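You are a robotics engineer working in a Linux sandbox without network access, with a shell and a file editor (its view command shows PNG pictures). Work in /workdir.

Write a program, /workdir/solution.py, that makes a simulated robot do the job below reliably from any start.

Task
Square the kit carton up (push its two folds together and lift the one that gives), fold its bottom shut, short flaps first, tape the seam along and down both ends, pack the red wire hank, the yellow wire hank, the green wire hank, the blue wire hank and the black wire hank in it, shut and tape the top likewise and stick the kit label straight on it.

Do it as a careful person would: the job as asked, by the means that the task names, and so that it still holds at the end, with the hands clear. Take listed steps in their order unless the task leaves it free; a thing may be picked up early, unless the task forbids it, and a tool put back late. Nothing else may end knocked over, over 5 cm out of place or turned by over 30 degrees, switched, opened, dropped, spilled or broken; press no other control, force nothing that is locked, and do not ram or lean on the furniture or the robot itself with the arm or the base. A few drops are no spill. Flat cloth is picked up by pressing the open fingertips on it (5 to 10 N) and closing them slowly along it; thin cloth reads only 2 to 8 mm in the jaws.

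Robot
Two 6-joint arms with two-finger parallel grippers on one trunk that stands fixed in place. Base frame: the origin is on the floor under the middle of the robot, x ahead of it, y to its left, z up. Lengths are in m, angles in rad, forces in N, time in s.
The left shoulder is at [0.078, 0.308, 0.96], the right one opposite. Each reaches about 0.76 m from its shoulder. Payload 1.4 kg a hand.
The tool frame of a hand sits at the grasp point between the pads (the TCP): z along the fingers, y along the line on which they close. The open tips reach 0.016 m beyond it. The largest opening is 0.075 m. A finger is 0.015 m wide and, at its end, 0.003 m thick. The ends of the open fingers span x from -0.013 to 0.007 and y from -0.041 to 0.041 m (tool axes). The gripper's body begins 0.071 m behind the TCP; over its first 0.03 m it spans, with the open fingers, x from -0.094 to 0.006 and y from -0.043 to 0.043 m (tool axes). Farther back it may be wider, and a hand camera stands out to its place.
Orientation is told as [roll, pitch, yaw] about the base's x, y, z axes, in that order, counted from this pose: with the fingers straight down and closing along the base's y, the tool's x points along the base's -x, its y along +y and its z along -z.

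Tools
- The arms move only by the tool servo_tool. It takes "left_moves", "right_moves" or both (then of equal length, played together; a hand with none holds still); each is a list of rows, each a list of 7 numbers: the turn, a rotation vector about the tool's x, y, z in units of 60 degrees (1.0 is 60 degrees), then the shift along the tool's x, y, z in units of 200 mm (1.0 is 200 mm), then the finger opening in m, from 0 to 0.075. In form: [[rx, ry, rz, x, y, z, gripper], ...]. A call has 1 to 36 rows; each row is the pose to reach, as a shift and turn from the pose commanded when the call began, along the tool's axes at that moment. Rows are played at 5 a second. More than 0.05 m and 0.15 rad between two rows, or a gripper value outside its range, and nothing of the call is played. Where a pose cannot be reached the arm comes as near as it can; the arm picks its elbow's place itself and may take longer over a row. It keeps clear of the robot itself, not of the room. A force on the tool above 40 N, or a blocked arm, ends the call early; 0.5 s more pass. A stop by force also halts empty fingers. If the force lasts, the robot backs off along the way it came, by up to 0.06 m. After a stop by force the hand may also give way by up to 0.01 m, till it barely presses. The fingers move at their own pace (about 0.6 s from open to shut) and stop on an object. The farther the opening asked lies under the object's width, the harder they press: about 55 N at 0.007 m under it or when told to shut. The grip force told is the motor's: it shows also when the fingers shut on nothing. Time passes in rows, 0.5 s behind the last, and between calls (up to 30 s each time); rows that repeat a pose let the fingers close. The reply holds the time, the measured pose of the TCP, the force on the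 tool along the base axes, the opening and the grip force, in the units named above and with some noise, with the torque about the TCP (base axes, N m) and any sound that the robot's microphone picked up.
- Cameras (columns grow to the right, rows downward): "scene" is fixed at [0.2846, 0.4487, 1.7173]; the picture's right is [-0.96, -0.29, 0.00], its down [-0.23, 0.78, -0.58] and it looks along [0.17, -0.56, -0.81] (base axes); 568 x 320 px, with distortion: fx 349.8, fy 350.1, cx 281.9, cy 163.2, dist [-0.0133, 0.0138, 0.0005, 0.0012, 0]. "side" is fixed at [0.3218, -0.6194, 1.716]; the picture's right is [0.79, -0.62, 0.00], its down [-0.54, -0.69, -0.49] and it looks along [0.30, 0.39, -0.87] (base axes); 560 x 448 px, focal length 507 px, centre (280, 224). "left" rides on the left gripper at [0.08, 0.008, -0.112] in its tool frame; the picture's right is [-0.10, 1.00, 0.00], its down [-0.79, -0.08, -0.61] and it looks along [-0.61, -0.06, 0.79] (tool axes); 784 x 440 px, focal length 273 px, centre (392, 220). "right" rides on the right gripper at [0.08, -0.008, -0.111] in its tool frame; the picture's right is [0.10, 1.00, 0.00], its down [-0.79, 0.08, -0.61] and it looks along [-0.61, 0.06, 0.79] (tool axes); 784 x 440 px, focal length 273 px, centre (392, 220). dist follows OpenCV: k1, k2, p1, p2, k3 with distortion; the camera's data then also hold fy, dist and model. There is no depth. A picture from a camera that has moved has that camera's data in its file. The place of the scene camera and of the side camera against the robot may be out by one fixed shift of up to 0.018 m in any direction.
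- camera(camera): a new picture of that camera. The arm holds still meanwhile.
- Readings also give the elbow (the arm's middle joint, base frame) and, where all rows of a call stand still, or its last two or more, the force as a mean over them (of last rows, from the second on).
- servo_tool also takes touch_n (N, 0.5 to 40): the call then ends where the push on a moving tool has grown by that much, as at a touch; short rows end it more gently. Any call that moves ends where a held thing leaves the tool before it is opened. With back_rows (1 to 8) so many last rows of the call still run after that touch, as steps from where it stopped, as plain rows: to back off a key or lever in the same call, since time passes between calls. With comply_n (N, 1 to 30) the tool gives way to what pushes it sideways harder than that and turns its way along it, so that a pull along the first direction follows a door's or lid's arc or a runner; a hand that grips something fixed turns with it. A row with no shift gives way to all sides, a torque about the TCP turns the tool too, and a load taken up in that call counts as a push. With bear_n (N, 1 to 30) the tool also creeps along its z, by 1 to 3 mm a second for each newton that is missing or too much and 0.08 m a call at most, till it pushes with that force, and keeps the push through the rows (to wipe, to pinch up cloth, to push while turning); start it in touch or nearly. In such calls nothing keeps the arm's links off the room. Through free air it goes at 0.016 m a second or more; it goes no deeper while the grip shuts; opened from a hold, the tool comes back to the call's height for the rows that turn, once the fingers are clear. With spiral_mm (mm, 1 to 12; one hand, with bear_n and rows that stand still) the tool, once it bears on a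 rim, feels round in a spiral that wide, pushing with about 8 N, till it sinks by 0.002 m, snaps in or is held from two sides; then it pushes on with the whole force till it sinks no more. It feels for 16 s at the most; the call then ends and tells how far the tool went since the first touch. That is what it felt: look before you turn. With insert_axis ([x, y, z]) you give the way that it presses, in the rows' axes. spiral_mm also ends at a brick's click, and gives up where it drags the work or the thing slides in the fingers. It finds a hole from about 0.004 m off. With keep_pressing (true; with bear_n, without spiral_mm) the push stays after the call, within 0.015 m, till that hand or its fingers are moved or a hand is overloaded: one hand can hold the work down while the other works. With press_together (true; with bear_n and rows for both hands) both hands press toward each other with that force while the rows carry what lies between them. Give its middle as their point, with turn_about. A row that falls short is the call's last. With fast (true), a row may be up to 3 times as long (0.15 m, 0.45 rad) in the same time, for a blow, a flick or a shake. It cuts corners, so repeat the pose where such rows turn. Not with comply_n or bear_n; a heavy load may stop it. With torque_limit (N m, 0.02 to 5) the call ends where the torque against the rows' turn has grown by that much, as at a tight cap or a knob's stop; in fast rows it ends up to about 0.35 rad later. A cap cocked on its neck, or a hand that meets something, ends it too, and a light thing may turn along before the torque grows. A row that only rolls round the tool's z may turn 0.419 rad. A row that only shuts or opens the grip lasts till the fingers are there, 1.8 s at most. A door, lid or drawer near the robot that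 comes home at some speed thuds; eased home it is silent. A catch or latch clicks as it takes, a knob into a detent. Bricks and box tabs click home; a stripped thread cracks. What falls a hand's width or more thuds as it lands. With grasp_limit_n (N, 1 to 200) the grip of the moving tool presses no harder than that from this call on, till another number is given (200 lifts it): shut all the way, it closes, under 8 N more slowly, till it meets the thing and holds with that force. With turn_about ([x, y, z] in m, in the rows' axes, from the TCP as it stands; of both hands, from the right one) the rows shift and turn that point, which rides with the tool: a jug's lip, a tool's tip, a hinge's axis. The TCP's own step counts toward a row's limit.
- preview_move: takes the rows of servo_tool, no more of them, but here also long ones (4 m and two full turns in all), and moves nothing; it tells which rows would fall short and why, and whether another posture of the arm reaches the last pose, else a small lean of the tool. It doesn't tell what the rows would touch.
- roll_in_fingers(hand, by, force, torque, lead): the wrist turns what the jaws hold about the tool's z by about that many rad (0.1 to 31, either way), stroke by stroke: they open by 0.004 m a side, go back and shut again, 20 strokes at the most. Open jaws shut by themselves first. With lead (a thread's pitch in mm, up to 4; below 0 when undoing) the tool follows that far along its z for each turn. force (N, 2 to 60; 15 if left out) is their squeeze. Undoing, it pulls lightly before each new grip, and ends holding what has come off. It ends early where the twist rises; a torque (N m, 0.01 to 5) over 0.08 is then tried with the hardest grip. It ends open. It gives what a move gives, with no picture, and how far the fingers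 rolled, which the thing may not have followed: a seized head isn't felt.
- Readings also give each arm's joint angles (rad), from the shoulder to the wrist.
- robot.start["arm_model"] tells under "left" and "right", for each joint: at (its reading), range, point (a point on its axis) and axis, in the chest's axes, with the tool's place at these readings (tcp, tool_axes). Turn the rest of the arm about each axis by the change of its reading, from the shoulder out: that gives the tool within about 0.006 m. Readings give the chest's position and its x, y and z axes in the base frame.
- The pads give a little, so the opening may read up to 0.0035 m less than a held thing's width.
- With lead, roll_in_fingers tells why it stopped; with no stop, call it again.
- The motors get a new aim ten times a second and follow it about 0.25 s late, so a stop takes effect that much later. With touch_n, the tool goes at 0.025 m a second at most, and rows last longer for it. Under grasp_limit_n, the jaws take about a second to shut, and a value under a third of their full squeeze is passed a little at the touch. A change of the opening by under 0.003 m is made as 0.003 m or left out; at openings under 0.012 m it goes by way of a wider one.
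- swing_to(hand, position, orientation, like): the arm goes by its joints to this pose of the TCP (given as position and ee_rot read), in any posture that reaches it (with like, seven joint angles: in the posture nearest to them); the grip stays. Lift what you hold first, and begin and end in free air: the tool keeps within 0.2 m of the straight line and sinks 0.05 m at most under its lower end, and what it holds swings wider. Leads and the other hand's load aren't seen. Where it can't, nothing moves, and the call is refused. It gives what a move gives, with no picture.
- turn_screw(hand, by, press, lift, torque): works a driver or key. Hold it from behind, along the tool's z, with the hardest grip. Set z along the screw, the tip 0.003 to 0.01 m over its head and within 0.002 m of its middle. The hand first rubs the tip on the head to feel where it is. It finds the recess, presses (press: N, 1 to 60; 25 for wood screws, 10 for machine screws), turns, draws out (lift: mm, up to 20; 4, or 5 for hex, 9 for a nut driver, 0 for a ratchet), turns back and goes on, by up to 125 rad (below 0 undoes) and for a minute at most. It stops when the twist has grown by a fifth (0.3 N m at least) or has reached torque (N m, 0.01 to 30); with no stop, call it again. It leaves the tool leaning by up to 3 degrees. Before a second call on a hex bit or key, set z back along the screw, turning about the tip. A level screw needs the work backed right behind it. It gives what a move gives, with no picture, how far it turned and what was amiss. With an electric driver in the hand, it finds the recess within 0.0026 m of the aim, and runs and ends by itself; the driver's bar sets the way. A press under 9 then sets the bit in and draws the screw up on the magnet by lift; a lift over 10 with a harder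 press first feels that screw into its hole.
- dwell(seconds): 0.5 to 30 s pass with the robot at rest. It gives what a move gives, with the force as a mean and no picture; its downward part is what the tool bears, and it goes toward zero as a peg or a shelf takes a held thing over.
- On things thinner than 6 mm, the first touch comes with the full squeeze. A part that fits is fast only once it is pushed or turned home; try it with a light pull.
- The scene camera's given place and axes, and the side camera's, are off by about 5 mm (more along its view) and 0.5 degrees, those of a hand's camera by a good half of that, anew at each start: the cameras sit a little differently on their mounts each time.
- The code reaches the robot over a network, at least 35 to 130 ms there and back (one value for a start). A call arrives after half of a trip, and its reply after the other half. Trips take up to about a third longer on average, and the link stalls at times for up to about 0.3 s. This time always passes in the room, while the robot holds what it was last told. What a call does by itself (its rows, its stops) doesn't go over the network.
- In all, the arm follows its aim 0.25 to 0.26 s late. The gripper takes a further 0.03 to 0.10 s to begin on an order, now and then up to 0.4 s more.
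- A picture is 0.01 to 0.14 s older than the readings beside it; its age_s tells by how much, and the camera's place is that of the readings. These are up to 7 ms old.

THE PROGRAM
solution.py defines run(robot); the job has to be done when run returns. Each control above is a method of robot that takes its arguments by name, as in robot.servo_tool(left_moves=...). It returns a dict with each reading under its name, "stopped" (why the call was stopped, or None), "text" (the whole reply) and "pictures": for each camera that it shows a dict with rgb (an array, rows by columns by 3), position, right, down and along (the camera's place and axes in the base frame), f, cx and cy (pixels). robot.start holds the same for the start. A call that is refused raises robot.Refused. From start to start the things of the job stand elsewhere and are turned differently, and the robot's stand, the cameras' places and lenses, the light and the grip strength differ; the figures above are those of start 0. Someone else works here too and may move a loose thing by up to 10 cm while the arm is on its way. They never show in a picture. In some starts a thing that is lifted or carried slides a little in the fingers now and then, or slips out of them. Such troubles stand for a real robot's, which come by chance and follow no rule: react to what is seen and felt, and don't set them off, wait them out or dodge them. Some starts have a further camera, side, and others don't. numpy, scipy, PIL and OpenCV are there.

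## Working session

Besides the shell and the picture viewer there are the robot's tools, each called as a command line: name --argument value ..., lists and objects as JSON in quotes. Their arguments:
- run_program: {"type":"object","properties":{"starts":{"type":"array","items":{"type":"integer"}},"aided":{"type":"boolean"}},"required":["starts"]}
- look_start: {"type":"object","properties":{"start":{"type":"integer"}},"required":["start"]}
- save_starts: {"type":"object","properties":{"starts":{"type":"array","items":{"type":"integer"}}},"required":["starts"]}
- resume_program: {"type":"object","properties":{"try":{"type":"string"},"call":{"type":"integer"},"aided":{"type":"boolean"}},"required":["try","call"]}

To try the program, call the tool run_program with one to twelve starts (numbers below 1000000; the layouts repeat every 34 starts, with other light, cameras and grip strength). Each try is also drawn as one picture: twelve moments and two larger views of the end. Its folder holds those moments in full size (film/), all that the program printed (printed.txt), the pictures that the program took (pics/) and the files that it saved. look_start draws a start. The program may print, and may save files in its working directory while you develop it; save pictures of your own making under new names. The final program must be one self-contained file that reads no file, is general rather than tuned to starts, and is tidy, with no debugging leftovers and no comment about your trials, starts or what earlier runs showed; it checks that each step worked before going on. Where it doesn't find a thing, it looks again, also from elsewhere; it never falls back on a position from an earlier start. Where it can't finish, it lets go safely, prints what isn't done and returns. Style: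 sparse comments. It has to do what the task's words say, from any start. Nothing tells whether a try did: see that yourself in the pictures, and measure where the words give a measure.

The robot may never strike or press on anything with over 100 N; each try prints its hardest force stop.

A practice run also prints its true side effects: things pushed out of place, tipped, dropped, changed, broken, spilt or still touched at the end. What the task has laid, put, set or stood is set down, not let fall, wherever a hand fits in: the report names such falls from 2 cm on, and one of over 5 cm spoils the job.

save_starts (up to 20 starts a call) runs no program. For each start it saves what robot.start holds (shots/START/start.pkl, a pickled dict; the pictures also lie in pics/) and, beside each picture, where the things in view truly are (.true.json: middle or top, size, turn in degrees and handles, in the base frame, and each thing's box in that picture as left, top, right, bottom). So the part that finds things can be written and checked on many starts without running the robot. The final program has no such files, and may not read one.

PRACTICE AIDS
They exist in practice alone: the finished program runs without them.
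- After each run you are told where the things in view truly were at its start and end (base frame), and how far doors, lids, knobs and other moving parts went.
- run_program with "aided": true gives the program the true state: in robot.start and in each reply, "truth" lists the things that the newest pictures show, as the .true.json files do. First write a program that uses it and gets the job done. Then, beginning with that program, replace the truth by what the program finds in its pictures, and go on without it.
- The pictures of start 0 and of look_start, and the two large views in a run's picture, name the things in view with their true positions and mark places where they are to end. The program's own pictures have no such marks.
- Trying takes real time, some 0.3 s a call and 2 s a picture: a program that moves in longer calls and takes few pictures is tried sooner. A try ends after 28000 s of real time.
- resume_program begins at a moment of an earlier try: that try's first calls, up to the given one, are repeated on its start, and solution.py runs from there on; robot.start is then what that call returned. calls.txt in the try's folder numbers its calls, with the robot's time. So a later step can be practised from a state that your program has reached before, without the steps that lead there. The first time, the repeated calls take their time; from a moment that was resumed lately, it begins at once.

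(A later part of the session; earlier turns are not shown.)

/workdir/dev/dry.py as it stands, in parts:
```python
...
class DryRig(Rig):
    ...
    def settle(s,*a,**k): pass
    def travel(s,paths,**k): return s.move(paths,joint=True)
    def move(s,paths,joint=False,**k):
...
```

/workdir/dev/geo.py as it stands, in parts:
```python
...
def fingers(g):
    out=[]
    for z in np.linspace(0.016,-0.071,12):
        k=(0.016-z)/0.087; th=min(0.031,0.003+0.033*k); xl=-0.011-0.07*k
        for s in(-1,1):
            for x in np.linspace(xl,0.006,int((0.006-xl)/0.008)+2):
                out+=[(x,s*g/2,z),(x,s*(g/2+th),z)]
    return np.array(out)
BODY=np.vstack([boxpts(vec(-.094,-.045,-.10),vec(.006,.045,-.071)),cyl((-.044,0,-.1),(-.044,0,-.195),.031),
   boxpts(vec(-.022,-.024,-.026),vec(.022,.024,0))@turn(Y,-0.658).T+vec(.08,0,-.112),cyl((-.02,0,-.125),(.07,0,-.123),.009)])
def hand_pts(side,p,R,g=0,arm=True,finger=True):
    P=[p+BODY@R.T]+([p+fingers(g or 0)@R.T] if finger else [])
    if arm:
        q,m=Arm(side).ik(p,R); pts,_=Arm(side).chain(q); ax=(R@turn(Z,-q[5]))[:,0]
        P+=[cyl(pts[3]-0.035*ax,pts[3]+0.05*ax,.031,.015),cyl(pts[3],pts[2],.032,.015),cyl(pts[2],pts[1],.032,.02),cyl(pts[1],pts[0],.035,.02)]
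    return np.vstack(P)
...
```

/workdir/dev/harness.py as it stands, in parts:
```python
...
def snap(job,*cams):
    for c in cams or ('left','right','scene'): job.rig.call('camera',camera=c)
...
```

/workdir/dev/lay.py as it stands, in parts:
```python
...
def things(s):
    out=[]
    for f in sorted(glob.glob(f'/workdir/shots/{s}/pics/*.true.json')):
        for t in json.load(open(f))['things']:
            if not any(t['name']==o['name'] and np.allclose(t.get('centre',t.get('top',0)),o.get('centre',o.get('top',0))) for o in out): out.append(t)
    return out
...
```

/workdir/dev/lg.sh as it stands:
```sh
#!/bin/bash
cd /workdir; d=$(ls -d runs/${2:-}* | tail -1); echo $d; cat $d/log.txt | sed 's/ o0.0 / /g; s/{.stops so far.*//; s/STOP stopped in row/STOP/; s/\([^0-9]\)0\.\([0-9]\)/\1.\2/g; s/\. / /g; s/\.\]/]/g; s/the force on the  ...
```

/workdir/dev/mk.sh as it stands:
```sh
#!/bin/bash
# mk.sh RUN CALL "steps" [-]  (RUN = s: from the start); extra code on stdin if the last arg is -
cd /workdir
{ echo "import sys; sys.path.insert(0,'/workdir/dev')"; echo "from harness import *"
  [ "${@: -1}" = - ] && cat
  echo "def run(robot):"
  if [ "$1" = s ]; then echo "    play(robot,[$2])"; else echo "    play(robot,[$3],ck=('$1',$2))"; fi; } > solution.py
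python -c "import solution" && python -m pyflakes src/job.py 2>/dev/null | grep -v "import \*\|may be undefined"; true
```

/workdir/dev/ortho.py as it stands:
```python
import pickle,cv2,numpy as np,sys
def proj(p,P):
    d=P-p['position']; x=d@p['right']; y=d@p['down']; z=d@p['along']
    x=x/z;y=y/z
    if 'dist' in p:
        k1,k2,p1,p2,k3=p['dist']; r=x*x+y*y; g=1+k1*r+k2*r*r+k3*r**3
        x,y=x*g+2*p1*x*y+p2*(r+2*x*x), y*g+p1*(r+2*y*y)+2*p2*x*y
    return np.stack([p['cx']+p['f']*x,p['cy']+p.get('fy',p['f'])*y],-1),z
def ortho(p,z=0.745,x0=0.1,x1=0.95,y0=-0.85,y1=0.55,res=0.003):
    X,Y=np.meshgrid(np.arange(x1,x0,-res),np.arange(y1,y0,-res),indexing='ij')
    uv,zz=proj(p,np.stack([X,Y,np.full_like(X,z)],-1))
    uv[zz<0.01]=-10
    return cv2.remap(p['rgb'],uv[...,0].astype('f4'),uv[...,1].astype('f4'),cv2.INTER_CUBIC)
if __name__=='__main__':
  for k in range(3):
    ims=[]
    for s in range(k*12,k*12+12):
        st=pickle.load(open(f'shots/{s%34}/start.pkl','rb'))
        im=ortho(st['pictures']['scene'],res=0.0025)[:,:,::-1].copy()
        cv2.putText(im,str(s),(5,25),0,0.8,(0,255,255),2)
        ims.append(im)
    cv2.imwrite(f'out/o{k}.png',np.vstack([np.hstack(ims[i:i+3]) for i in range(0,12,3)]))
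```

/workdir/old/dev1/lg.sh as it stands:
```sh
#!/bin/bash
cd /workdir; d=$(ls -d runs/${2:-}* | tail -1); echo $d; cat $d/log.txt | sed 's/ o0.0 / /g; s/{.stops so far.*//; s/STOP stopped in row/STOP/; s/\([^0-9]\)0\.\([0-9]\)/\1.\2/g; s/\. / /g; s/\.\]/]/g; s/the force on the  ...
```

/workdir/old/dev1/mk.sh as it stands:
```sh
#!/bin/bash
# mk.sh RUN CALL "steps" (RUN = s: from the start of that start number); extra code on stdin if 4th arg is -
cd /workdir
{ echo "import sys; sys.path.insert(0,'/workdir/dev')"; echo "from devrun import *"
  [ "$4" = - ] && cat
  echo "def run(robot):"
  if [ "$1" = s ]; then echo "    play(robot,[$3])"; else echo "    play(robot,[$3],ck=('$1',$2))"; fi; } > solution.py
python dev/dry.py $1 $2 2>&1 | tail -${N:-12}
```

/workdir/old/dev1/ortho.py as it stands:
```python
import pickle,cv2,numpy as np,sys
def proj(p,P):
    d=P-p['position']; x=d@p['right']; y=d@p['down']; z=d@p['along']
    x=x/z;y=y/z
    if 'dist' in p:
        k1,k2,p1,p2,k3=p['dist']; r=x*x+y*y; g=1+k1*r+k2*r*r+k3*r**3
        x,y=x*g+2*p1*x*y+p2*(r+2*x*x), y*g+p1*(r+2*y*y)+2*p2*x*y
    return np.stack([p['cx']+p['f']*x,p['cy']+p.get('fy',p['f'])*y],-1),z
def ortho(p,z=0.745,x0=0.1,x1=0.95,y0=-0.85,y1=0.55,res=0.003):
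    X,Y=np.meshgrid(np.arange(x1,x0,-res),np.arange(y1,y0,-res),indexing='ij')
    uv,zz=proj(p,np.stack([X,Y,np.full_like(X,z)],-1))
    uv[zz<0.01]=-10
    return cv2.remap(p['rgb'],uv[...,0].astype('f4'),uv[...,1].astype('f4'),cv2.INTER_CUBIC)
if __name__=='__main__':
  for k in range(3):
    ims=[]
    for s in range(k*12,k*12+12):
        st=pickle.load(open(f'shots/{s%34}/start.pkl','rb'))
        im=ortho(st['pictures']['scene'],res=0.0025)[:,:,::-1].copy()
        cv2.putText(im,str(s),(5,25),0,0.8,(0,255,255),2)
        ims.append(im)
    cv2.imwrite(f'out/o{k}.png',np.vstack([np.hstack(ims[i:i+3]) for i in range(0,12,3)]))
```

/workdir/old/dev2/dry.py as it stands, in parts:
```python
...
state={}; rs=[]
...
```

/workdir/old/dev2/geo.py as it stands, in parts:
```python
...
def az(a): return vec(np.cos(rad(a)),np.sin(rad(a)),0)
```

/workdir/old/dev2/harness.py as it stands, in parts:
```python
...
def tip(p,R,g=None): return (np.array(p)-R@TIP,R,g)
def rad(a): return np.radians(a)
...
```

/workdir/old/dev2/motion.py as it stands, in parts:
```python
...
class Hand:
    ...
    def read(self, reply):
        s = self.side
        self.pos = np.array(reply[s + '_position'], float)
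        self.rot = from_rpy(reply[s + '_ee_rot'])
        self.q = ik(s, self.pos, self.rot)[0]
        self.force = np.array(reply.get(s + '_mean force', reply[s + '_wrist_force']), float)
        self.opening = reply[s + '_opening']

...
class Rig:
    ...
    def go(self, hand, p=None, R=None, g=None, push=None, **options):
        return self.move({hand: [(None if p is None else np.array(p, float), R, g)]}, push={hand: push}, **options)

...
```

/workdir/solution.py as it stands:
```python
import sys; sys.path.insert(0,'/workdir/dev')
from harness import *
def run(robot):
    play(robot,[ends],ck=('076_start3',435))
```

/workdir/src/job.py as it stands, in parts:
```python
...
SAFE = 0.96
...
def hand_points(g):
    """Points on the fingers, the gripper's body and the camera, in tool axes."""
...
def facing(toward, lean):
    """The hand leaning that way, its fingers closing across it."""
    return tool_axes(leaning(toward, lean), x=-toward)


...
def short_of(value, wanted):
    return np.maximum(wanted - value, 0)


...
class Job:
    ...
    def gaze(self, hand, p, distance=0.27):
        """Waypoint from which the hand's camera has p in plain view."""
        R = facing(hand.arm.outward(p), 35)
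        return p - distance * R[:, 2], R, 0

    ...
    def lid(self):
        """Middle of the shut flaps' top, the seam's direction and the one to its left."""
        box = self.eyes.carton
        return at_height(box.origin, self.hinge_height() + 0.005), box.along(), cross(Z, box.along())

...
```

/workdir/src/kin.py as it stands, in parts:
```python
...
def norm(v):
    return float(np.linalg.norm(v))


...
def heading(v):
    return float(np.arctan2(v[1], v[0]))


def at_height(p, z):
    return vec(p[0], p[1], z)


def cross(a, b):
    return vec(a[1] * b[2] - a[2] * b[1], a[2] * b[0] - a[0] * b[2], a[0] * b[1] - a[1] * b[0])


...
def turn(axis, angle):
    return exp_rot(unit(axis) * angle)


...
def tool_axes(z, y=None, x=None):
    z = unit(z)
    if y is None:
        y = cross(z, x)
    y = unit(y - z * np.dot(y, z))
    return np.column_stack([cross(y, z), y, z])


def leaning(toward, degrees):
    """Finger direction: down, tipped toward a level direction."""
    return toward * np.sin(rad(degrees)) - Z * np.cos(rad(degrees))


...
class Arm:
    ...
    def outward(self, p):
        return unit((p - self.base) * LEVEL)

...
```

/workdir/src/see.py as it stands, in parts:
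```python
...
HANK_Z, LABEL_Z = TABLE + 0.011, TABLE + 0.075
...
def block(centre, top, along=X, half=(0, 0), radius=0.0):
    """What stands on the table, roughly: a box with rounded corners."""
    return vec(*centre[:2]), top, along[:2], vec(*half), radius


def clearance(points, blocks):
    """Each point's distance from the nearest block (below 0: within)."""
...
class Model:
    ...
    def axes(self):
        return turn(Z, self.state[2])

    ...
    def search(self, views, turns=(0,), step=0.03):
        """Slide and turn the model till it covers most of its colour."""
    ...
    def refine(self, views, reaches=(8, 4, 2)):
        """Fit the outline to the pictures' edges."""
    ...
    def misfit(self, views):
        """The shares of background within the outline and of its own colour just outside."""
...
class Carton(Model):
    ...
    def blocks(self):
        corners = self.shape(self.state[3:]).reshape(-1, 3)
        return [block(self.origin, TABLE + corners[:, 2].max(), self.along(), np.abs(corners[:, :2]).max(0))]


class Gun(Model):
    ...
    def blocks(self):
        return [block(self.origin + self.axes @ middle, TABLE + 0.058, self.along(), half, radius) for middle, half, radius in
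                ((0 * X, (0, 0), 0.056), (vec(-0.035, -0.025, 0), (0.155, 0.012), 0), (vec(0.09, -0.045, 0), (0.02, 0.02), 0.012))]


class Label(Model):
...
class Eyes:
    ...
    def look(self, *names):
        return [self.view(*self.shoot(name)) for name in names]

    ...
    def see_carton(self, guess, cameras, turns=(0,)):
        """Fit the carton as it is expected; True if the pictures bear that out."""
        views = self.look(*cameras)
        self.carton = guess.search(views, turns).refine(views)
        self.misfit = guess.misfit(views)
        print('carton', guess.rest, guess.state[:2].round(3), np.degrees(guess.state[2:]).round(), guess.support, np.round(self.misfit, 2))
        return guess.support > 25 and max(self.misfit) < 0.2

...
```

```bash
cd /workdir && cat > dev/t33.py <<'E'
from geo import *
from lay import things
def hold(d,pitch,skew,roll):
    d=turn(Z,rad(skew))@d; return tool_axes(leaning(d,90-pitch),x=roll*cross(Z,d))
HP=np.vstack([BODY,fingers(.024)])[::3]
for s in range(34):
    t=[t for t in things(s) if t['name']=='kit label'][0]; d=az(rad(t['yaw']+90)); p=vec(*t['centre'])-.033*d
    lab=Label(*t['centre'][:2],heading(d))
    c=vec(.46,-.14,.836) if s!=10 else vec(.44,-.26,.836); sd=turn(Z,-rad(15))@Arm('right').outward(c); o=f"{s} {p[:2].round(2)} {t['yaw']+90:.0f} "
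    B=[block(c,.836,sd,(.1,.07)),lab.blocks()[0]]; opts=[]
    for side in SIDES:
        A=Arm(side)
        for roll in(1,-1):
          for pitch in(15,25,35,45,55):
            for skew in(-30,-15,0,15,30):
              R=hold(d,pitch,skew,roll)
              m1=min(A.ik(*tip(p-k*R[:,2]+u*Z,R)[:2])[1] for k,u in((0,0),(.03,0),(.02,.06)))
              if m1<.05: continue
              m2=min(A.ik(*tip(c-k*sd+u*Z,hold(sd,max(pitch,30),skew,roll))[:2])[1] for k,u in((.03,0.005),(.07,0.02),(.03,.08)))
              if m2<.05: continue
              P=hand_pts(side,*tip(p,R)[:2],.024)[::3]; g=clearance(P[np.linalg.norm(P-p,axis=1)>.04],B).min()
              if g>.01: opts.append((pitch+abs(skew)*.5,f'{side[0]}{roll:+d} p{pitch} s{skew} {m1*100:.0f}/{m2*100:.0f}/{g*1000:.0f}'))
    print(o,' | '.join(x[1] for x in sorted(opts)[:3]))
E
cd dev; python t33.py
```

```text
0 [ 0.6  -0.07] 18  
1 [0.53 0.17] 0  l+1 p15 s0 16/6/45 | r+1 p15 s0 9/14/45 | r-1 p15 s0 5/32/43
2 [0.59 0.11] 7  l+1 p15 s0 56/6/45 | r+1 p15 s0 28/14/45 | r-1 p15 s0 34/32/43
3 [ 0.6  -0.03] 25  r-1 p35 s-15 77/58/12 | l-1 p35 s-30 16/9/28 | r-1 p35 s-30 60/64/28
4 [ 0.59 -0.01] -2  l+1 p15 s-30 41/88/30 | l-1 p15 s-30 43/13/27 | r-1 p35 s0 62/39/28
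5 [0.55 0.07] -8  l+1 p15 s0 37/6/45 | r+1 p15 s0 8/14/45 | r-1 p15 s0 44/32/43
6 [0.6  0.02] 25  r-1 p35 s0 61/39/25 | r-1 p35 s-15 70/58/28 | r-1 p45 s0 63/53/32
7 [0.51 0.24] 13  l+1 p15 s0 16/6/45 | r+1 p15 s0 22/14/45 | r+1 p15 s15 36/16/35
8 [0.55 0.05] -25  l+1 p15 s0 24/6/45 | l+1 p15 s-15 22/55/47 | r+1 p15 s15 6/16/35
9 [0.57 0.11] -24  l+1 p15 s0 18/6/45 | l+1 p15 s-15 20/55/47 | r-1 p15 s15 9/19/45
10 [ 0.48 -0.06] -9  r-1 p15 s0 49/16/29 | l+1 p15 s-15 39/18/47 | r-1 p15 s-15 28/38/35
11 [0.51 0.05] -8  l+1 p15 s0 33/6/45 | r-1 p15 s0 43/32/36 | l+1 p15 s-15 13/55/47
12 [0.49 0.22] -34  l+1 p15 s-15 7/55/47 | l+1 p25 s0 22/6/45 | l-1 p15 s-30 26/13/27
13 [0.62 0.  ] 27  r-1 p35 s-15 70/58/28 | r-1 p45 s0 57/53/14 | l-1 p35 s-30 17/9/28
14 [0.56 0.05] 9  l+1 p15 s0 62/6/16 | r+1 p15 s0 32/14/16 | l+1 p15 s-15 45/55/42
15 [0.48 0.07] 0  l+1 p15 s0 39/6/45 | r+1 p15 s0 11/14/45 | r-1 p15 s0 50/32/41
16 [0.57 0.03] 4  l+1 p15 s-15 45/55/27 | r-1 p15 s-15 49/53/19 | l+1 p15 s-30 32/88/42
17 [0.67 0.06] -21  l+1 p15 s0 52/6/45 | l+1 p15 s-15 42/55/47 | r+1 p15 s15 23/16/35
18 [ 0.61 -0.14] 7  
19 [0.57 0.13] -7  l+1 p15 s0 27/6/45 | r+1 p15 s0 5/14/45 | l+1 p15 s-15 16/55/47
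20 [0.57 0.14] -6  l+1 p15 s0 26/6/45 | r+1 p15 s0 6/14/45 | l+1 p15 s-15 14/55/47
21 [0.56 0.22] -17  l+1 p15 s-15 12/55/47 | l+1 p25 s0 44/6/45 | l+1 p15 s-30 13/88/42
22 [0.69 0.08] 28  r-1 p15 s0 29/32/30 | l+1 p15 s-15 40/55/40 | r-1 p15 s-15 10/53/18
23 [0.54 0.07] -6  l+1 p15 s0 35/6/45 | r+1 p15 s0 8/14/45 | r-1 p15 s0 49/32/43
24 [0.6 0. ] 6  l+1 p15 s-30 46/88/20 | l-1 p15 s-30 41/13/24 | r-1 p15 s-30 19/55/24
25 [0.57 0.28] -25  l+1 p15 s0 14/6/45 | l+1 p15 s-15 15/55/47 | l+1 p25 s0 25/6/45
26 [0.49 0.06] -10  l+1 p15 s0 22/6/45 | r-1 p15 s0 37/32/43 | r+1 p15 s15 20/16/35
27 [0.51 0.09] 4  l+1 p15 s0 46/6/45 | r+1 p15 s0 20/14/45 | r-1 p15 s0 61/32/41
28 [0.55 0.11] -8  l+1 p15 s0 27/6/45 | r-1 p15 s0 18/32/43 | l+1 p15 s-15 14/55/47
29 [0.57 0.15] 13  l+1 p15 s0 55/6/45 | r+1 p15 s0 30/14/45 | r-1 p15 s0 38/32/43
30 [0.52 0.11] -1  l+1 p15 s0 30/6/45 | r+1 p15 s0 11/14/45 | r-1 p15 s0 52/32/43
31 [0.5 0.1] -4  l+1 p15 s0 26/6/45 | r-1 p15 s0 46/32/43 | r+1 p15 s15 27/16/35
32 [ 0.55 -0.02] -28  r-1 p15 s0 29/32/15 | l+1 p15 s-15 33/55/33 | r-1 p25 s0 28/32/18
33 [0.45 0.22] -24  l+1 p25 s0 12/6/45 | l-1 p15 s-30 36/13/27 | r+1 p15 s30 5/26/23
```

```bash
cd /workdir && cat >> src/job.py <<'E'

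    def label_grip(self):
        """The hand, and its turn against the label, that best pinch the label's end and lay it along the seam."""
        label, (c, seam, _) = self.eyes.label, self.lid()
        end = at_height(label.origin, LABEL_Z) - 0.034 * label.axes[:, 0]
        blocks, points, options = self.eyes.carton.blocks() + label.blocks()[:1], hand_points(0.026), []
        points = points[points[:, 2] < -0.02]
        for hand, roll, pitch, skew in product(self.hands, (1, -1), (15, 25, 35, 45), (-30, -15, 0, 15, 30)):
            def hold(axis, least=0, roll=roll, pitch=pitch, skew=skew):
                toward = turn(Z, rad(skew)) @ axis
                return tool_axes(leaning(toward, 90 - max(pitch, least)), x=roll * cross(Z, toward))
            p, R = tip(end, hold(label.axes[:, 0]))[:2]
            poses = [(p, R), (p - 0.03 * R[:, 2], R), (p + 0.06 * Z, R)]
            poses += [tip(c - back * seam + up * Z, hold(seam, 30))[:2] for back, up in ((0.03, 0.005), (0.07, 0.02), (0.03, 0.08))]
            margin, room = min(hand.arm.ik(*pose)[1] for pose in poses), clearance(p + points @ R.T, blocks).min()
            options.append((pitch + abs(skew) / 2 + 200 * short_of(margin, 0.15) + 3000 * short_of(room, 0.018), hand, hold, end))
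        return min(options, key=lambda o: o[0])

    def take_label(self):
        rig, eyes = self.rig, self.eyes
        rig.travel({h: [(at_height(h.p, max(h.p[2], SAFE)), None, None), self.gaze(h, at_height(eyes.label.origin if h is self.left else eyes.carton.origin, 0.82))] for h in self.hands})
        eyes.see_carton(eyes.carton, ['left', 'right', 'scene'])
        was = eyes.label.state.copy()
        views = eyes.look('left', 'right', 'scene')
        eyes.label.search(views, step=0.012).refine(views)
        print('label', was, eyes.label.state, eyes.label.support, eyes.label.misfit(views))
        cost, hand, hold, end = self.label_grip()
        print(cost, hand.side, hold.__defaults__)
        other, R = self.hands[hand is self.left], hold(eyes.label.axes[:, 0])
        self.held = hand.side, hold.__defaults__
        rig.travel({other: [self.gaze(other, vec(0.45, 0.15 * other.sign, 0.84))]})
        rig.travel({hand: [tip(end - 0.03 * R[:, 2] + 0.12 * Z, R, 0.026)]})
        rig.move({hand: [tip(end - 0.03 * R[:, 2], R)]}, step=0.02)
        rig.settle(hand)
        rig.move({hand: [tip(end, R)]}, step=0.008)
        rig.go(hand, g=0, hold=3)
        rig.move({hand: [tip(end + 0.02 * Z + 0.003 * R[:, 2] * LEVEL, R)]}, step=0.008)
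        rig.move({hand: [tip(end + 0.05 * Z + 0.01 * R[:, 2] * LEVEL, R)]}, step=0.008)
        rig.move({hand: [tip(end + 0.11 * Z, R)]}, step=0.012)
E
sed -i '1s/.*/from itertools import product\nfrom see import */' src/job.py
dev/mk.sh 076_start3 435 "(watch,'take_label','left'),'take_label',snap"
```

```text
(no output)
```

resume_program --try "076_start3" --call 435 --aided true

```text
start 3: the program ran to its end; ended at 736 s after 31 calls; force stops 0; side effects: kit label is still touched; picture: runs/078_start3/film.png
truly, at the start (base frame, m): kit carton middle [0.485, -0.277, 0.742], turned -57.0 degrees; wire hank middle [0.402, -0.073, 0.753], turned -22.0 degrees; kit carton inside top [0.452, -0.298, 0.813], turned -57.0 degrees; wire hank middle [0.43, 0.107, 0.753], turned -36.0 degrees; wire hank middle [0.642, 0.151, 0.753], turned 54.0 degrees; wire hank middle [0.525, 0.229, 0.753], turned 86.0 degrees; wire hank middle [0.505, 0.007, 0.753], turned 0.0 degrees; kit label middle [0.631, -0.012, 0.815], turned -65.0 degrees; kit carton left bottom flap middle [0.404, -0.294, 0.748], turned to 0.0 degrees (shut 90.0, open 0.0); kit carton left wall middle [0.469, -0.252, 0.748], turned to 2.0 degrees (shut 90.0, open 0.0); kit carton front bottom flap middle [0.417, -0.321, 0.742], turned to 0.0 degrees (shut 90.0, open 0.0); kit carton left top flap middle [0.533, -0.209, 0.748], turned to 0.0 degrees (shut 90.0, open 0.0); kit carton front top flap middle [0.553, -0.232, 0.742], turned to 0.0 degrees (shut 90.0, open 0.0); kit carton back bottom flap middle [0.494, -0.438, 0.751], turned to 0.0 degrees (shut 90.0, open 0.0); kit carton back wall middle [0.562, -0.394, 0.751], turned to 178.0 degrees (shut 90.0, open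 0.0); kit carton back top flap middle [0.63, -0.349, 0.751], turned to 0.0 degrees (shut 90.0, open 0.0)
truly, at the end (base frame, m): kit carton middle [0.457, -0.202, 0.787], turned -165.0 degrees; kit label middle [0.626, -0.009, 0.901], turned -68.0 degrees; kit carton left top flap middle [0.504, -0.113, 0.829], turned to 90.0 degrees (shut 90.0, open 0.0); kit carton left wall middle [0.539, -0.105, 0.787], turned to 91.6 degrees (shut 90.0, open 0.0); label feeder middle [0.666, 0.003, 0.777], turned -65.0 degrees; kit carton back top flap middle [0.433, -0.096, 0.833], turned to 89.8 degrees (shut 90.0, open 0.0); kit carton back wall middle [0.423, -0.062, 0.788], turned to 88.4 degrees (shut 90.0, open 0.0); kit carton front top flap middle [0.448, -0.167, 0.833], turned to 90.3 degrees (shut 90.0, open 0.0); kit carton back bottom flap middle [0.433, -0.096, 0.742], turned to 89.9 degrees (shut 90.0, open 0.0); kit carton right top flap middle [0.377, -0.15, 0.829], turned to 90.0 degrees (shut 90.0, open 0.0); kit carton right wall middle [0.342, -0.158, 0.788], turned to 91.6 degrees (shut 90.0, open 0.0); carton leaflet middle [0.915, -0.281, 0.873], turned -76.0 degrees
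truly, parts that move: kit carton left bottom flap turns from 90 (shut) to 0 (open) degrees: 0 at the start, 0 to 0 on the way, 0 at the end; kit carton left wall turns from 90 (shut) to 0 (open) degrees: 2 at the start, 2 to 91.6 on the way, 91.6 at the end; kit carton front bottom flap turns from 90 (shut) to 0 (open) degrees: 0 at the start, 0 to 0 on the way, 0 at the end; kit carton left top flap turns from 90 (shut) to 0 (open) degrees: 0 at the start, 0 to 90 on the way, 90 at the end; kit carton front top flap turns from 90 (shut) to 0 (open) degrees: 0 at the start, 0 to 90.3 on the way, 90.3 at the end; kit carton back bottom flap turns from 90 (shut) to 0 (open) degrees: 0 at the start, 0 to 89.9 on the way, 89.9 at the end; kit carton back wall turns from 90 (shut) to 0 (open) degrees: 178 at the start, 88.4 to 178 on the way, 88.4 at the end; kit carton back top flap turns from 90 (shut) to 0 (open) degrees: 0 at the start, 0 to 89.8 on the way, 89.8 at the end
```

```bash
cd /workdir && dev/lg.sh 200; python dev/crop.py 078 0.62 -0.02 0.85 0.11 4 left 447-470
```

```text
runs/078_start3
== watch take_label left
== take_label
#436 t714.8 take_label:560  L[.494 .063 1.038] F[-14 6 -9] e[0 0 -3][0 0 0] R[.291 -.202 1.042] F[5 -1 3] e[-2 0 0][0 0 0]  | FTF=90 KTF=90 LTF=90 LW=92 RTF=90 RW=92 C[.457, -.202, .787] yaw-165.0 til
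carton upright [ .44  -.133] [16 93 90 89 90 90] 75 [.02 .03]
label [ .63  -.011  .435] [ .629 -.01   .432] 34 (np.float64(.0666434054431263), np.float64(.13146139119336311))
73.506 right (0, -1, 35, -30)
#444 t718.7 take_label:570  L[.309 .206 1.065] F[4 -3 5] e[4 0 4][0 -1 0]
#446 t722.3 take_label:571  R[.559 -.02 .954] F[-8 -10 -2] o.026 e[-1 3 -8][0 1 0]
#448 t724.4 take_label:572  R[.556 -.022 .835] F[0 1 3] o.026 e[-4 2 -7][-1 0 0]
#450 t725.5 take_label:573  R[.558 -.024 .838] F[-1 0 -5] o.026 e[-2 0 -4][-1 0 0]
#452 t726.7 take_label:573  R[.56 -.021 .843] F[-0 0 -6] o.026 e[0 2 2][0 0 0]
#454 t728.5 take_label:574  R[.58 -.028 .817] F[-10 -7 3] o.026 e[-4 -2 -7][-1 1 0]
#456 t730.2 take_label:575  R[.58 -.027 .824] F[-11 -6 5] o.0021 e[-4 -2 0][-3 0 -1]
#457 cam left  | KBF=90
#458 t731.9 take_label:576  R[.587 -.027 .843] F[-1 0 -6] o.0003 e[0 -2 -1][-1 0 0]
#460 t733.7 take_label:577  R[.592 -.026 .874] F[0 -1 -4] o.0003 e[0 0 0][0 0 0]
#462 t735.8 take_label:578  R[.585 -.026 .935] F[1 -1 -6] o.0003 e[0 0 1][0 0 0]
== snap
```

View /workdir/out/a.png

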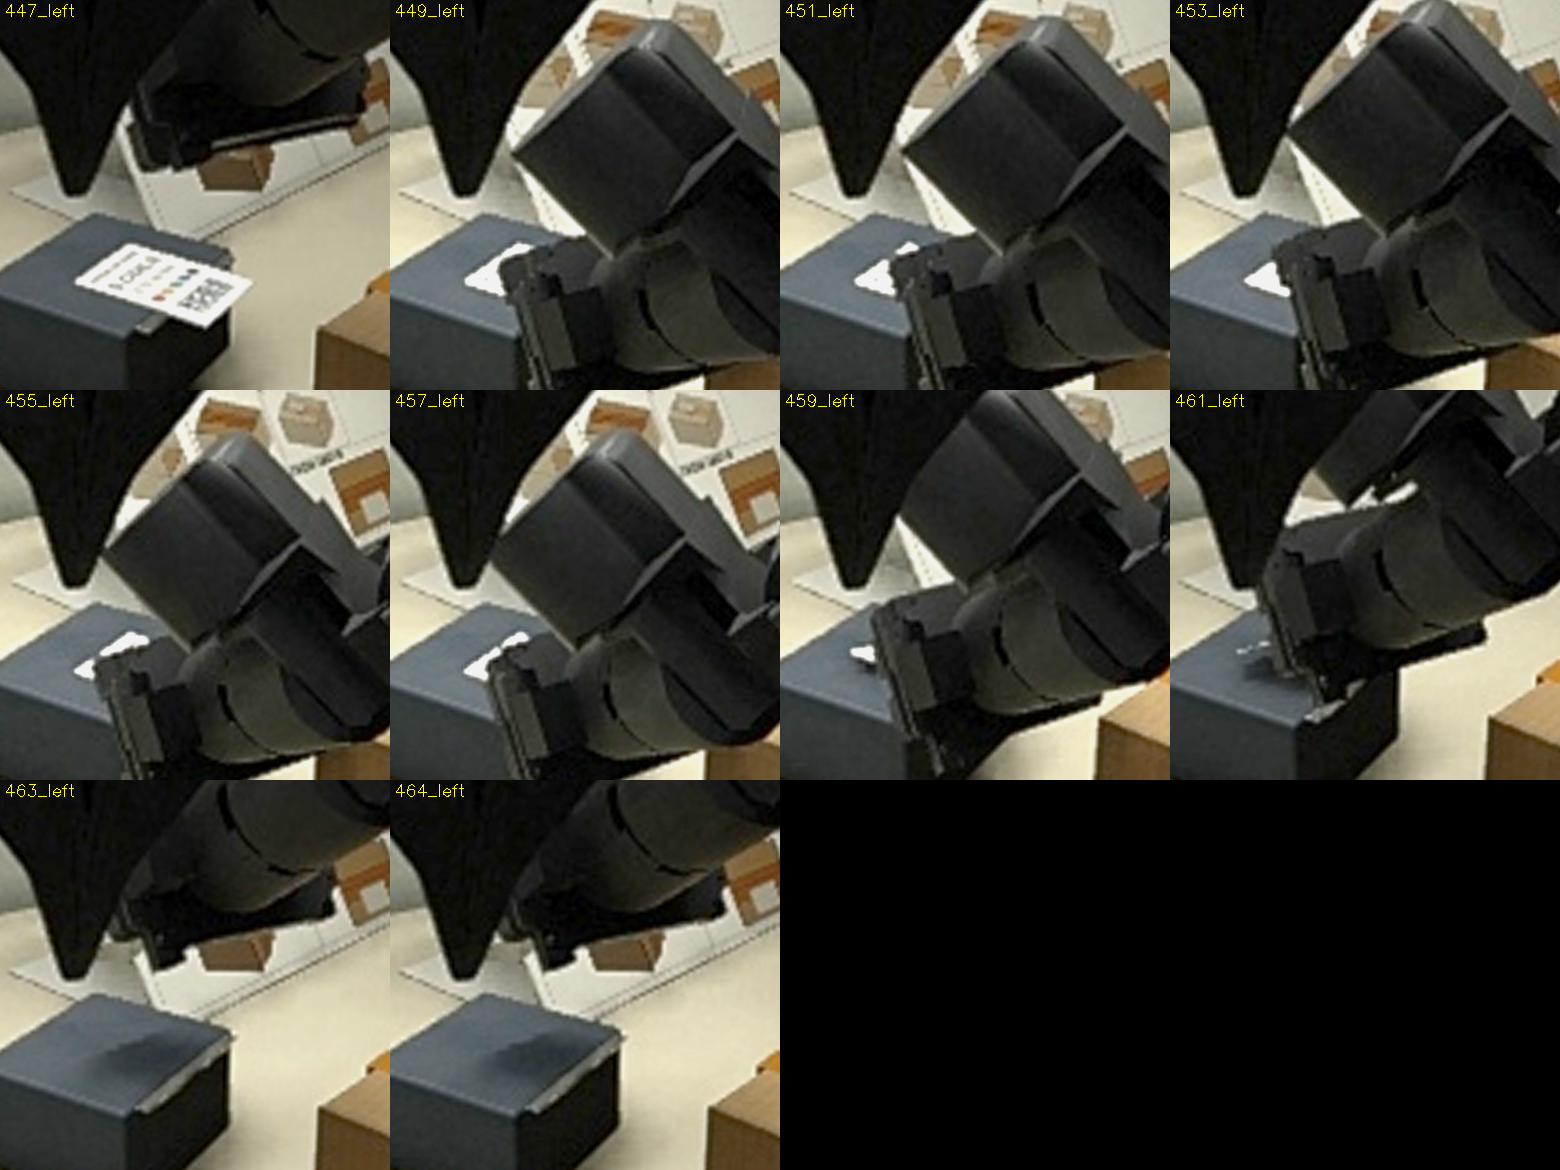

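```bash
cd /workdir && ls runs/078*/ck* && dev/mk.sh 076_start3 435 "leaf" - <<'E'
def leaf(job):
    rig,R=job.rig,job.right
    for p in(vec(.66,-.36,.87),vec(.67,-.22,.88)):
        rig.travel({R:[(at_height(R.p,1),None,None),(p,facing(az(0.2),32),OPEN)]}); snap(job,'right')
E
```

```text
runs/078_start3/ck435.pkl
runs/078_start3/ck463.pkl
runs/078_start3/ck466.pkl
```

resume_program --try "076_start3" --call 435

```text
start 3: the program ran to its end; ended at 718 s after 4 calls; force stops 0; side effects: none; picture: runs/079_start3/film.png
truly, at the start (base frame, m): kit carton middle [0.485, -0.277, 0.742], turned -57.0 degrees; wire hank middle [0.402, -0.073, 0.753], turned -22.0 degrees; kit carton inside top [0.452, -0.298, 0.813], turned -57.0 degrees; wire hank middle [0.43, 0.107, 0.753], turned -36.0 degrees; wire hank middle [0.642, 0.151, 0.753], turned 54.0 degrees; wire hank middle [0.525, 0.229, 0.753], turned 86.0 degrees; wire hank middle [0.505, 0.007, 0.753], turned 0.0 degrees; kit label middle [0.631, -0.012, 0.815], turned -65.0 degrees; kit carton left bottom flap middle [0.404, -0.294, 0.748], turned to 0.0 degrees (shut 90.0, open 0.0); kit carton left wall middle [0.469, -0.252, 0.748], turned to 2.0 degrees (shut 90.0, open 0.0); kit carton front bottom flap middle [0.417, -0.321, 0.742], turned to 0.0 degrees (shut 90.0, open 0.0); kit carton left top flap middle [0.533, -0.209, 0.748], turned to 0.0 degrees (shut 90.0, open 0.0); kit carton front top flap middle [0.553, -0.232, 0.742], turned to 0.0 degrees (shut 90.0, open 0.0); kit carton back bottom flap middle [0.494, -0.438, 0.751], turned to 0.0 degrees (shut 90.0, open 0.0); kit carton back wall middle [0.562, -0.394, 0.751], turned to 178.0 degrees (shut 90.0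, open 0.0); kit carton back top flap middle [0.63, -0.349, 0.751], turned to 0.0 degrees (shut 90.0, open 0.0)
truly, at the end (base frame, m): kit carton middle [0.457, -0.202, 0.787], turned -165.0 degrees; kit label middle [0.631, -0.012, 0.815], turned -65.0 degrees; kit carton left wall middle [0.539, -0.105, 0.787], turned to 91.6 degrees (shut 90.0, open 0.0); kit carton left top flap middle [0.504, -0.113, 0.829], turned to 90.0 degrees (shut 90.0, open 0.0); kit carton back top flap middle [0.433, -0.096, 0.833], turned to 89.8 degrees (shut 90.0, open 0.0); kit carton back wall middle [0.423, -0.062, 0.788], turned to 88.4 degrees (shut 90.0, open 0.0); kit carton front top flap middle [0.448, -0.167, 0.833], turned to 90.3 degrees (shut 90.0, open 0.0); kit carton right top flap middle [0.377, -0.15, 0.829], turned to 90.0 degrees (shut 90.0, open 0.0); label feeder middle [0.666, 0.003, 0.777], turned -65.0 degrees; carton leaflet middle [0.915, -0.281, 0.873], turned -76.0 degrees; kit carton right wall middle [0.342, -0.158, 0.788], turned to 91.6 degrees (shut 90.0, open 0.0); red tape gun middle [0.63, -0.627, 0.769], turned 0.0 degrees
truly, parts that move: kit carton left bottom flap turns from 90 (shut) to 0 (open) degrees: 0 at the start, 0 to 0 on the way, 0 at the end; kit carton left wall turns from 90 (shut) to 0 (open) degrees: 2 at the start, 2 to 91.6 on the way, 91.6 at the end; kit carton front bottom flap turns from 90 (shut) to 0 (open) degrees: 0 at the start, 0 to 0 on the way, 0 at the end; kit carton left top flap turns from 90 (shut) to 0 (open) degrees: 0 at the start, 0 to 90 on the way, 90 at the end; kit carton front top flap turns from 90 (shut) to 0 (open) degrees: 0 at the start, 0 to 90.3 on the way, 90.3 at the end; kit carton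 back bottom flap turns from 90 (shut) to 0 (open) degrees: 0 at the start, 0 to 0 on the way, 0 at the end; kit carton back wall turns from 90 (shut) to 0 (open) degrees: 178 at the start, 88.4 to 178 on the way, 88.4 at the end; kit carton back top flap turns from 90 (shut) to 0 (open) degrees: 0 at the start, 0 to 89.8 on the way, 89.8 at the end
```

```bash
cd /workdir && python -c "
import cv2,numpy as np,glob
cv2.imwrite('/workdir/out/a.png',np.hstack([cv2.imread(f) for f in sorted(glob.glob('runs/079*/c4*.jpg'))]))"
```

```text
(no output)
```

View /workdir/out/a.png

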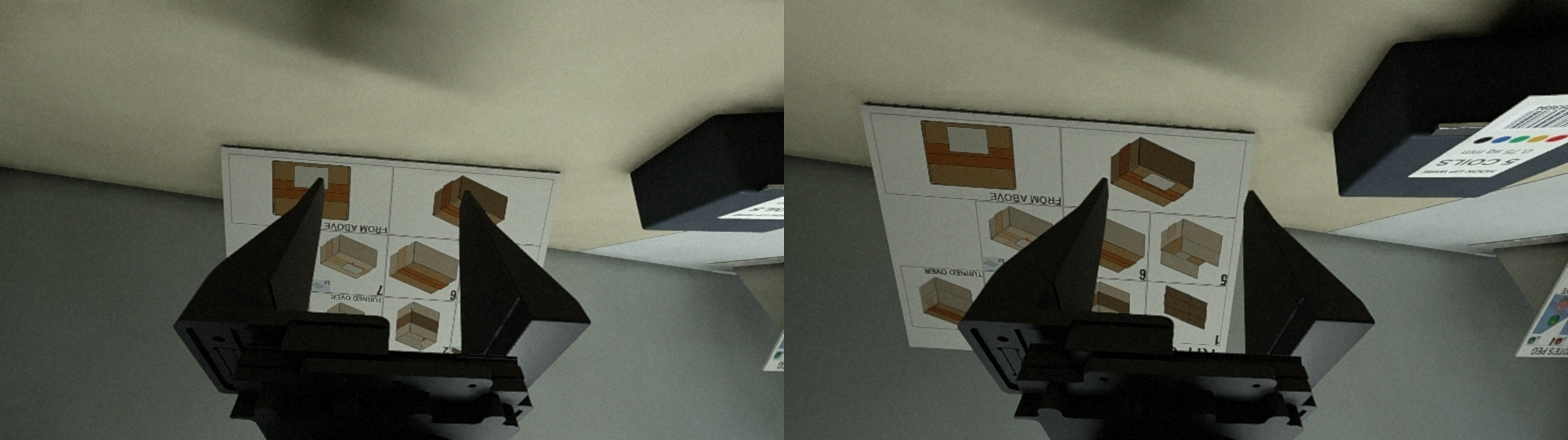

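```bash
cd /workdir && cat >> src/job.py <<'E'

    def lay_label(self):
        rig = self.rig
        hand, (_, roll, pitch, skew) = getattr(rig, self.held[0]), self.held[1]
        other = self.hands[hand is self.left]
        c, s, w = self.lid()
        c = c - 0.033 * w
        toward = turn(Z, rad(skew)) @ s
        R = turn(w, rad(30)) @ tool_axes(toward, x=roll * cross(Z, toward))

        def held(up, back=0.0, g=None):
            return tip(c - (0.035 + back - 6.5 * min(up, 0.044) ** 2) * s + up * Z, R, g)
        inward = -other.sign * w
        press = tool_axes(leaning(inward, 40) + 0.3 * s, x=-s)
        rig.travel({hand: [held(0.11)], other: [tip(c + 0.02 * s - 0.12 * inward + 0.14 * Z, press, 0)]})
        rig.move({hand: [held(0.065)]}, step=0.015)
        rig.settle(hand)
        rig.move({hand: [held(0.044), held(0.03)]}, step=0.006)
        rig.move({hand: [held(0.02), held(0.008)]}, step=0.006)
        rig.move({other: [tip(c + 0.025 * s + 0.03 * Z, press), tip(c + 0.025 * s + 0.003 * Z, press), tip(c + 0.025 * s + 0.003 * Z, press, 0, -8 * Z)]}, step=0.015)
        rig.move({hand: [held(0.01, 0, 0.014)]}, hold=2)
        rig.move({hand: [held(0.01, 0.03)]}, step=0.005)
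        rig.move({hand: [held(0.1, 0.08)]})
        rig.move({other: [tip(c + 0.025 * s + 0.03 * Z, press), tip(c + 0.02 * s - 0.12 * inward + 0.14 * Z, press, 0)]})
E
dev/mk.sh 078_start3 466 "(watch,'lay_label','left'),'lay_label',snap"
```

```text
(no output)
```

resume_program --try "078_start3" --call 466 --aided true

```text
start 3: the program ran to its end; ended at 752 s after 15 calls; force stops 0; side effects: kit label is still touched; kit carton back top is still touched; picture: runs/080_start3/film.png
truly, at the start (base frame, m): kit carton middle [0.485, -0.277, 0.742], turned -57.0 degrees; wire hank middle [0.402, -0.073, 0.753], turned -22.0 degrees; kit carton inside top [0.452, -0.298, 0.813], turned -57.0 degrees; wire hank middle [0.43, 0.107, 0.753], turned -36.0 degrees; wire hank middle [0.642, 0.151, 0.753], turned 54.0 degrees; wire hank middle [0.525, 0.229, 0.753], turned 86.0 degrees; wire hank middle [0.505, 0.007, 0.753], turned 0.0 degrees; kit label middle [0.631, -0.012, 0.815], turned -65.0 degrees; kit carton left bottom flap middle [0.404, -0.294, 0.748], turned to 0.0 degrees (shut 90.0, open 0.0); kit carton left wall middle [0.469, -0.252, 0.748], turned to 2.0 degrees (shut 90.0, open 0.0); kit carton front bottom flap middle [0.417, -0.321, 0.742], turned to 0.0 degrees (shut 90.0, open 0.0); kit carton left top flap middle [0.533, -0.209, 0.748], turned to 0.0 degrees (shut 90.0, open 0.0); kit carton front top flap middle [0.553, -0.232, 0.742], turned to 0.0 degrees (shut 90.0, open 0.0); kit carton back bottom flap middle [0.494, -0.438, 0.751], turned to 0.0 degrees (shut 90.0, open 0.0); kit carton back wall middle [0.562, -0.394, 0.751], turned to 178.0 degrees (shut 90.0, open 0.0); kit carton back top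 flap middle [0.63, -0.349, 0.751], turned to 0.0 degrees (shut 90.0, open 0.0)
truly, at the end (base frame, m): kit carton middle [0.458, -0.201, 0.788], turned -165.0 degrees; kit label middle [0.457, -0.169, 0.843], turned -73.0 degrees; kit carton right top flap middle [0.378, -0.149, 0.829], turned to 90.0 degrees (shut 90.0, open 0.0); kit carton front top flap middle [0.449, -0.167, 0.833], turned to 90.3 degrees (shut 90.0, open 0.0); kit carton back top flap middle [0.434, -0.096, 0.833], turned to 89.7 degrees (shut 90.0, open 0.0); kit carton right wall middle [0.343, -0.157, 0.788], turned to 91.6 degrees (shut 90.0, open 0.0); kit carton left top flap middle [0.505, -0.113, 0.829], turned to 90.0 degrees (shut 90.0, open 0.0); kit carton front bottom flap middle [0.449, -0.167, 0.742], turned to 89.9 degrees (shut 90.0, open 0.0); kit carton back wall middle [0.425, -0.061, 0.787], turned to 88.4 degrees (shut 90.0, open 0.0); kit carton left wall middle [0.54, -0.105, 0.788], turned to 91.6 degrees (shut 90.0, open 0.0); label feeder middle [0.666, 0.003, 0.777], turned -65.0 degrees
truly, parts that move: kit carton left bottom flap turns from 90 (shut) to 0 (open) degrees: 0 at the start, 0 to 0 on the way, 0 at the end; kit carton left wall turns from 90 (shut) to 0 (open) degrees: 2 at the start, 2 to 91.6 on the way, 91.6 at the end; kit carton front bottom flap turns from 90 (shut) to 0 (open) degrees: 0 at the start, 0 to 89.9 on the way, 89.9 at the end; kit carton left top flap turns from 90 (shut) to 0 (open) degrees: 0 at the start, 0 to 90 on the way, 90 at the end; kit carton front top flap turns from 90 (shut) to 0 (open) degrees: 0 at the start, 0 to 90.3 on the way, 90.3 at the end; kit carton back bottom flap turns from 90 (shut) to 0 (open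) degrees: 0 at the start, 0 to 0 on the way, 0 at the end; kit carton back wall turns from 90 (shut) to 0 (open) degrees: 178 at the start, 88.4 to 178 on the way, 88.4 at the end; kit carton back top flap turns from 90 (shut) to 0 (open) degrees: 0 at the start, 0 to 89.8 on the way, 89.7 at the end
FAILED Refused('it found no way there; nothing moved')
```

```bash
cd /workdir && dev/lg.sh 200; python dev/crop.py 080 0.44 -0.165 0.85 0.1 4 left
```

```text
runs/080_start3
== watch lay_label left
== lay_label
#467 t738.4 lay_label:593  L[.395 .056 1.017] F[-7 5 -4] e[-32 93 30][15 -9 -10] R[.477 -.112 .953] F[6 6 -2] o.0003 e[64 57 0][5 3 2] {'left hand out of reach, approached as far as the arm can': 'row
#468 t739.2 lay_label:593 swing_to R[.478 -.112 .955] F[0 -0 -1] o.0003 e[1 0 1][0 -1 0]
#469 t740.1 lay_label:593 swing_to L[.397 .054 1.019] F[-0 -0 1] e[0 1 0][0 0 0]
#471 t742.4 lay_label:594  R[.413 -.17 .907] F[4 4 -4] o.0001 e[-1 -1 -2][-1 0 0]
#473 t744.8 lay_label:596  R[.407 -.172 .874] F[1 0 5] o.0001 e[0 -1 0][0 0 0]
#475 t746.7 lay_label:597  R[.404 -.172 .862] F[0 -1 9] o.0001 e[2 1 10][1 -2 -1]
#477 t749.7 lay_label:598  L[.433 -.057 .938] F[-8 9 -1] e[-31 95 88][7 -3 -4] {'left hand out of reach, approached as far as the arm can': 'row 11 (row 11: the arm would meet the other arm; short by 
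#478 t750.5 lay_label:598 swing_to L[.433 -.056 .938] F[-1 1 -1] e[0 0 0][0 0 0]
#480 t752.0 lay_label:599  R[.404 -.172 .862] F[1 0 1] o.0138 e[2 0 8][2 -4 -2] {'right hand out of reach, approached as far as the arm can': 'row 1 (row 1: the arm would meet the other arm; short by 
#481 swing_to REFUSED it found no way there; nothing moved
e 130, in move
    return self.play(plans, **options)
           ~~~~~~~~~^^^^^^^^^^^^^^^^^^
  File "/workdir/dev/harness.py", line 93, in play_
    ok=old(plans,**k)
  File "/workdir/src/motion.py", line 99, in play
    self.swing(h, h.pos, h.rot)
    ~~~~~~~~~~^^^^^^^^^^^^^^^^^
  File "/workdir/src/motion.py", line 173, in swing
    reply = self.call('swing_to', hand=hand.side, position=position.tolist(), orientation=to_rpy(axes).tolist())
  File "/workdir/dev/harness.py", line 24, in call
    try: r=super().call(name,**k)
           ~~~~~~~~~~~~^^^^^^^^^^
  File "/workdir/src/motion.py", line 66, in call
    reply = getattr(self.robot, name)(**args)
           ~~~~~~~~~~~~^^
Refused: it found no way there; nothing moved
```

View /workdir/out/a.png

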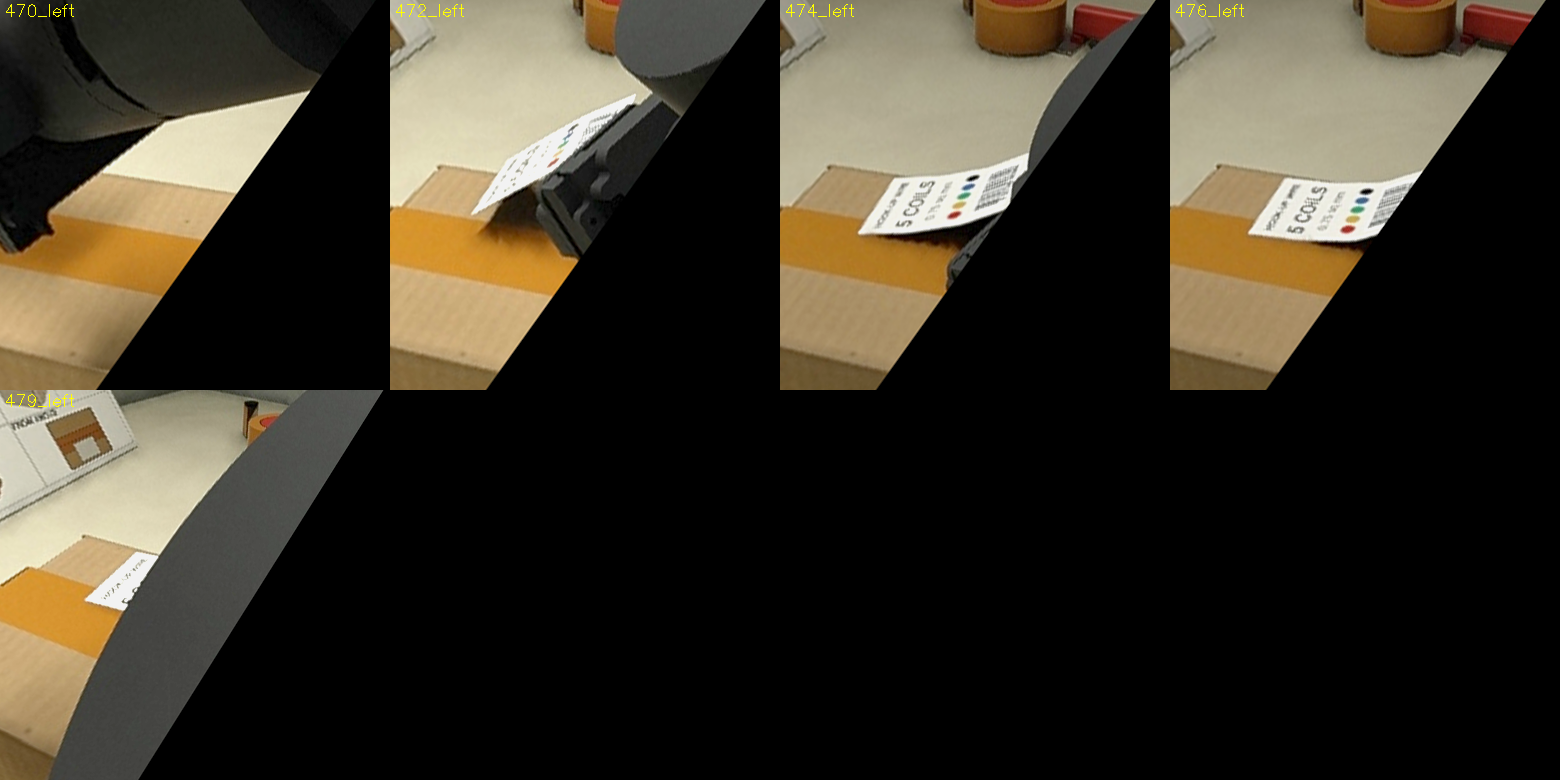

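```bash
cd /workdir && python - <<'E'
p='src/job.py'; s=open(p).read()
i=s.index("        inward = -other.sign * w\n        press")
s=s[:i]+"""        rig.travel({hand: [held(0.11)], other: [self.gaze(other, c + 0.04 * s + 0.03 * other.sign * w, 0.25)]})
        rig.move({hand: [held(0.065)]}, step=0.015)
        rig.settle(hand)
        rig.move({hand: [held(0.044), held(0.03), held(0.02), held(0.008)]}, step=0.006)
        rig.move({hand: [held(0.01, 0, 0.014)]}, hold=2)
        rig.move({hand: [held(0.01, 0.012)]}, step=0.004)
        rig.move({hand: [held(0.01, 0.03)]}, step=0.005)
        rig.move({hand: [held(0.1, 0.08)]})
"""
s=s.replace("R = turn(w, rad(30)) @","R = turn(w, rad(38)) @").replace("6.5 * min(up, 0.044) ** 2","7.5 * min(up, 0.05) ** 2")
open(p,'w').write(s)
E
dev/mk.sh 078_start3 466 "(watch,'lay_label','left'),'lay_label',snap"
```

```text
(no output)
```

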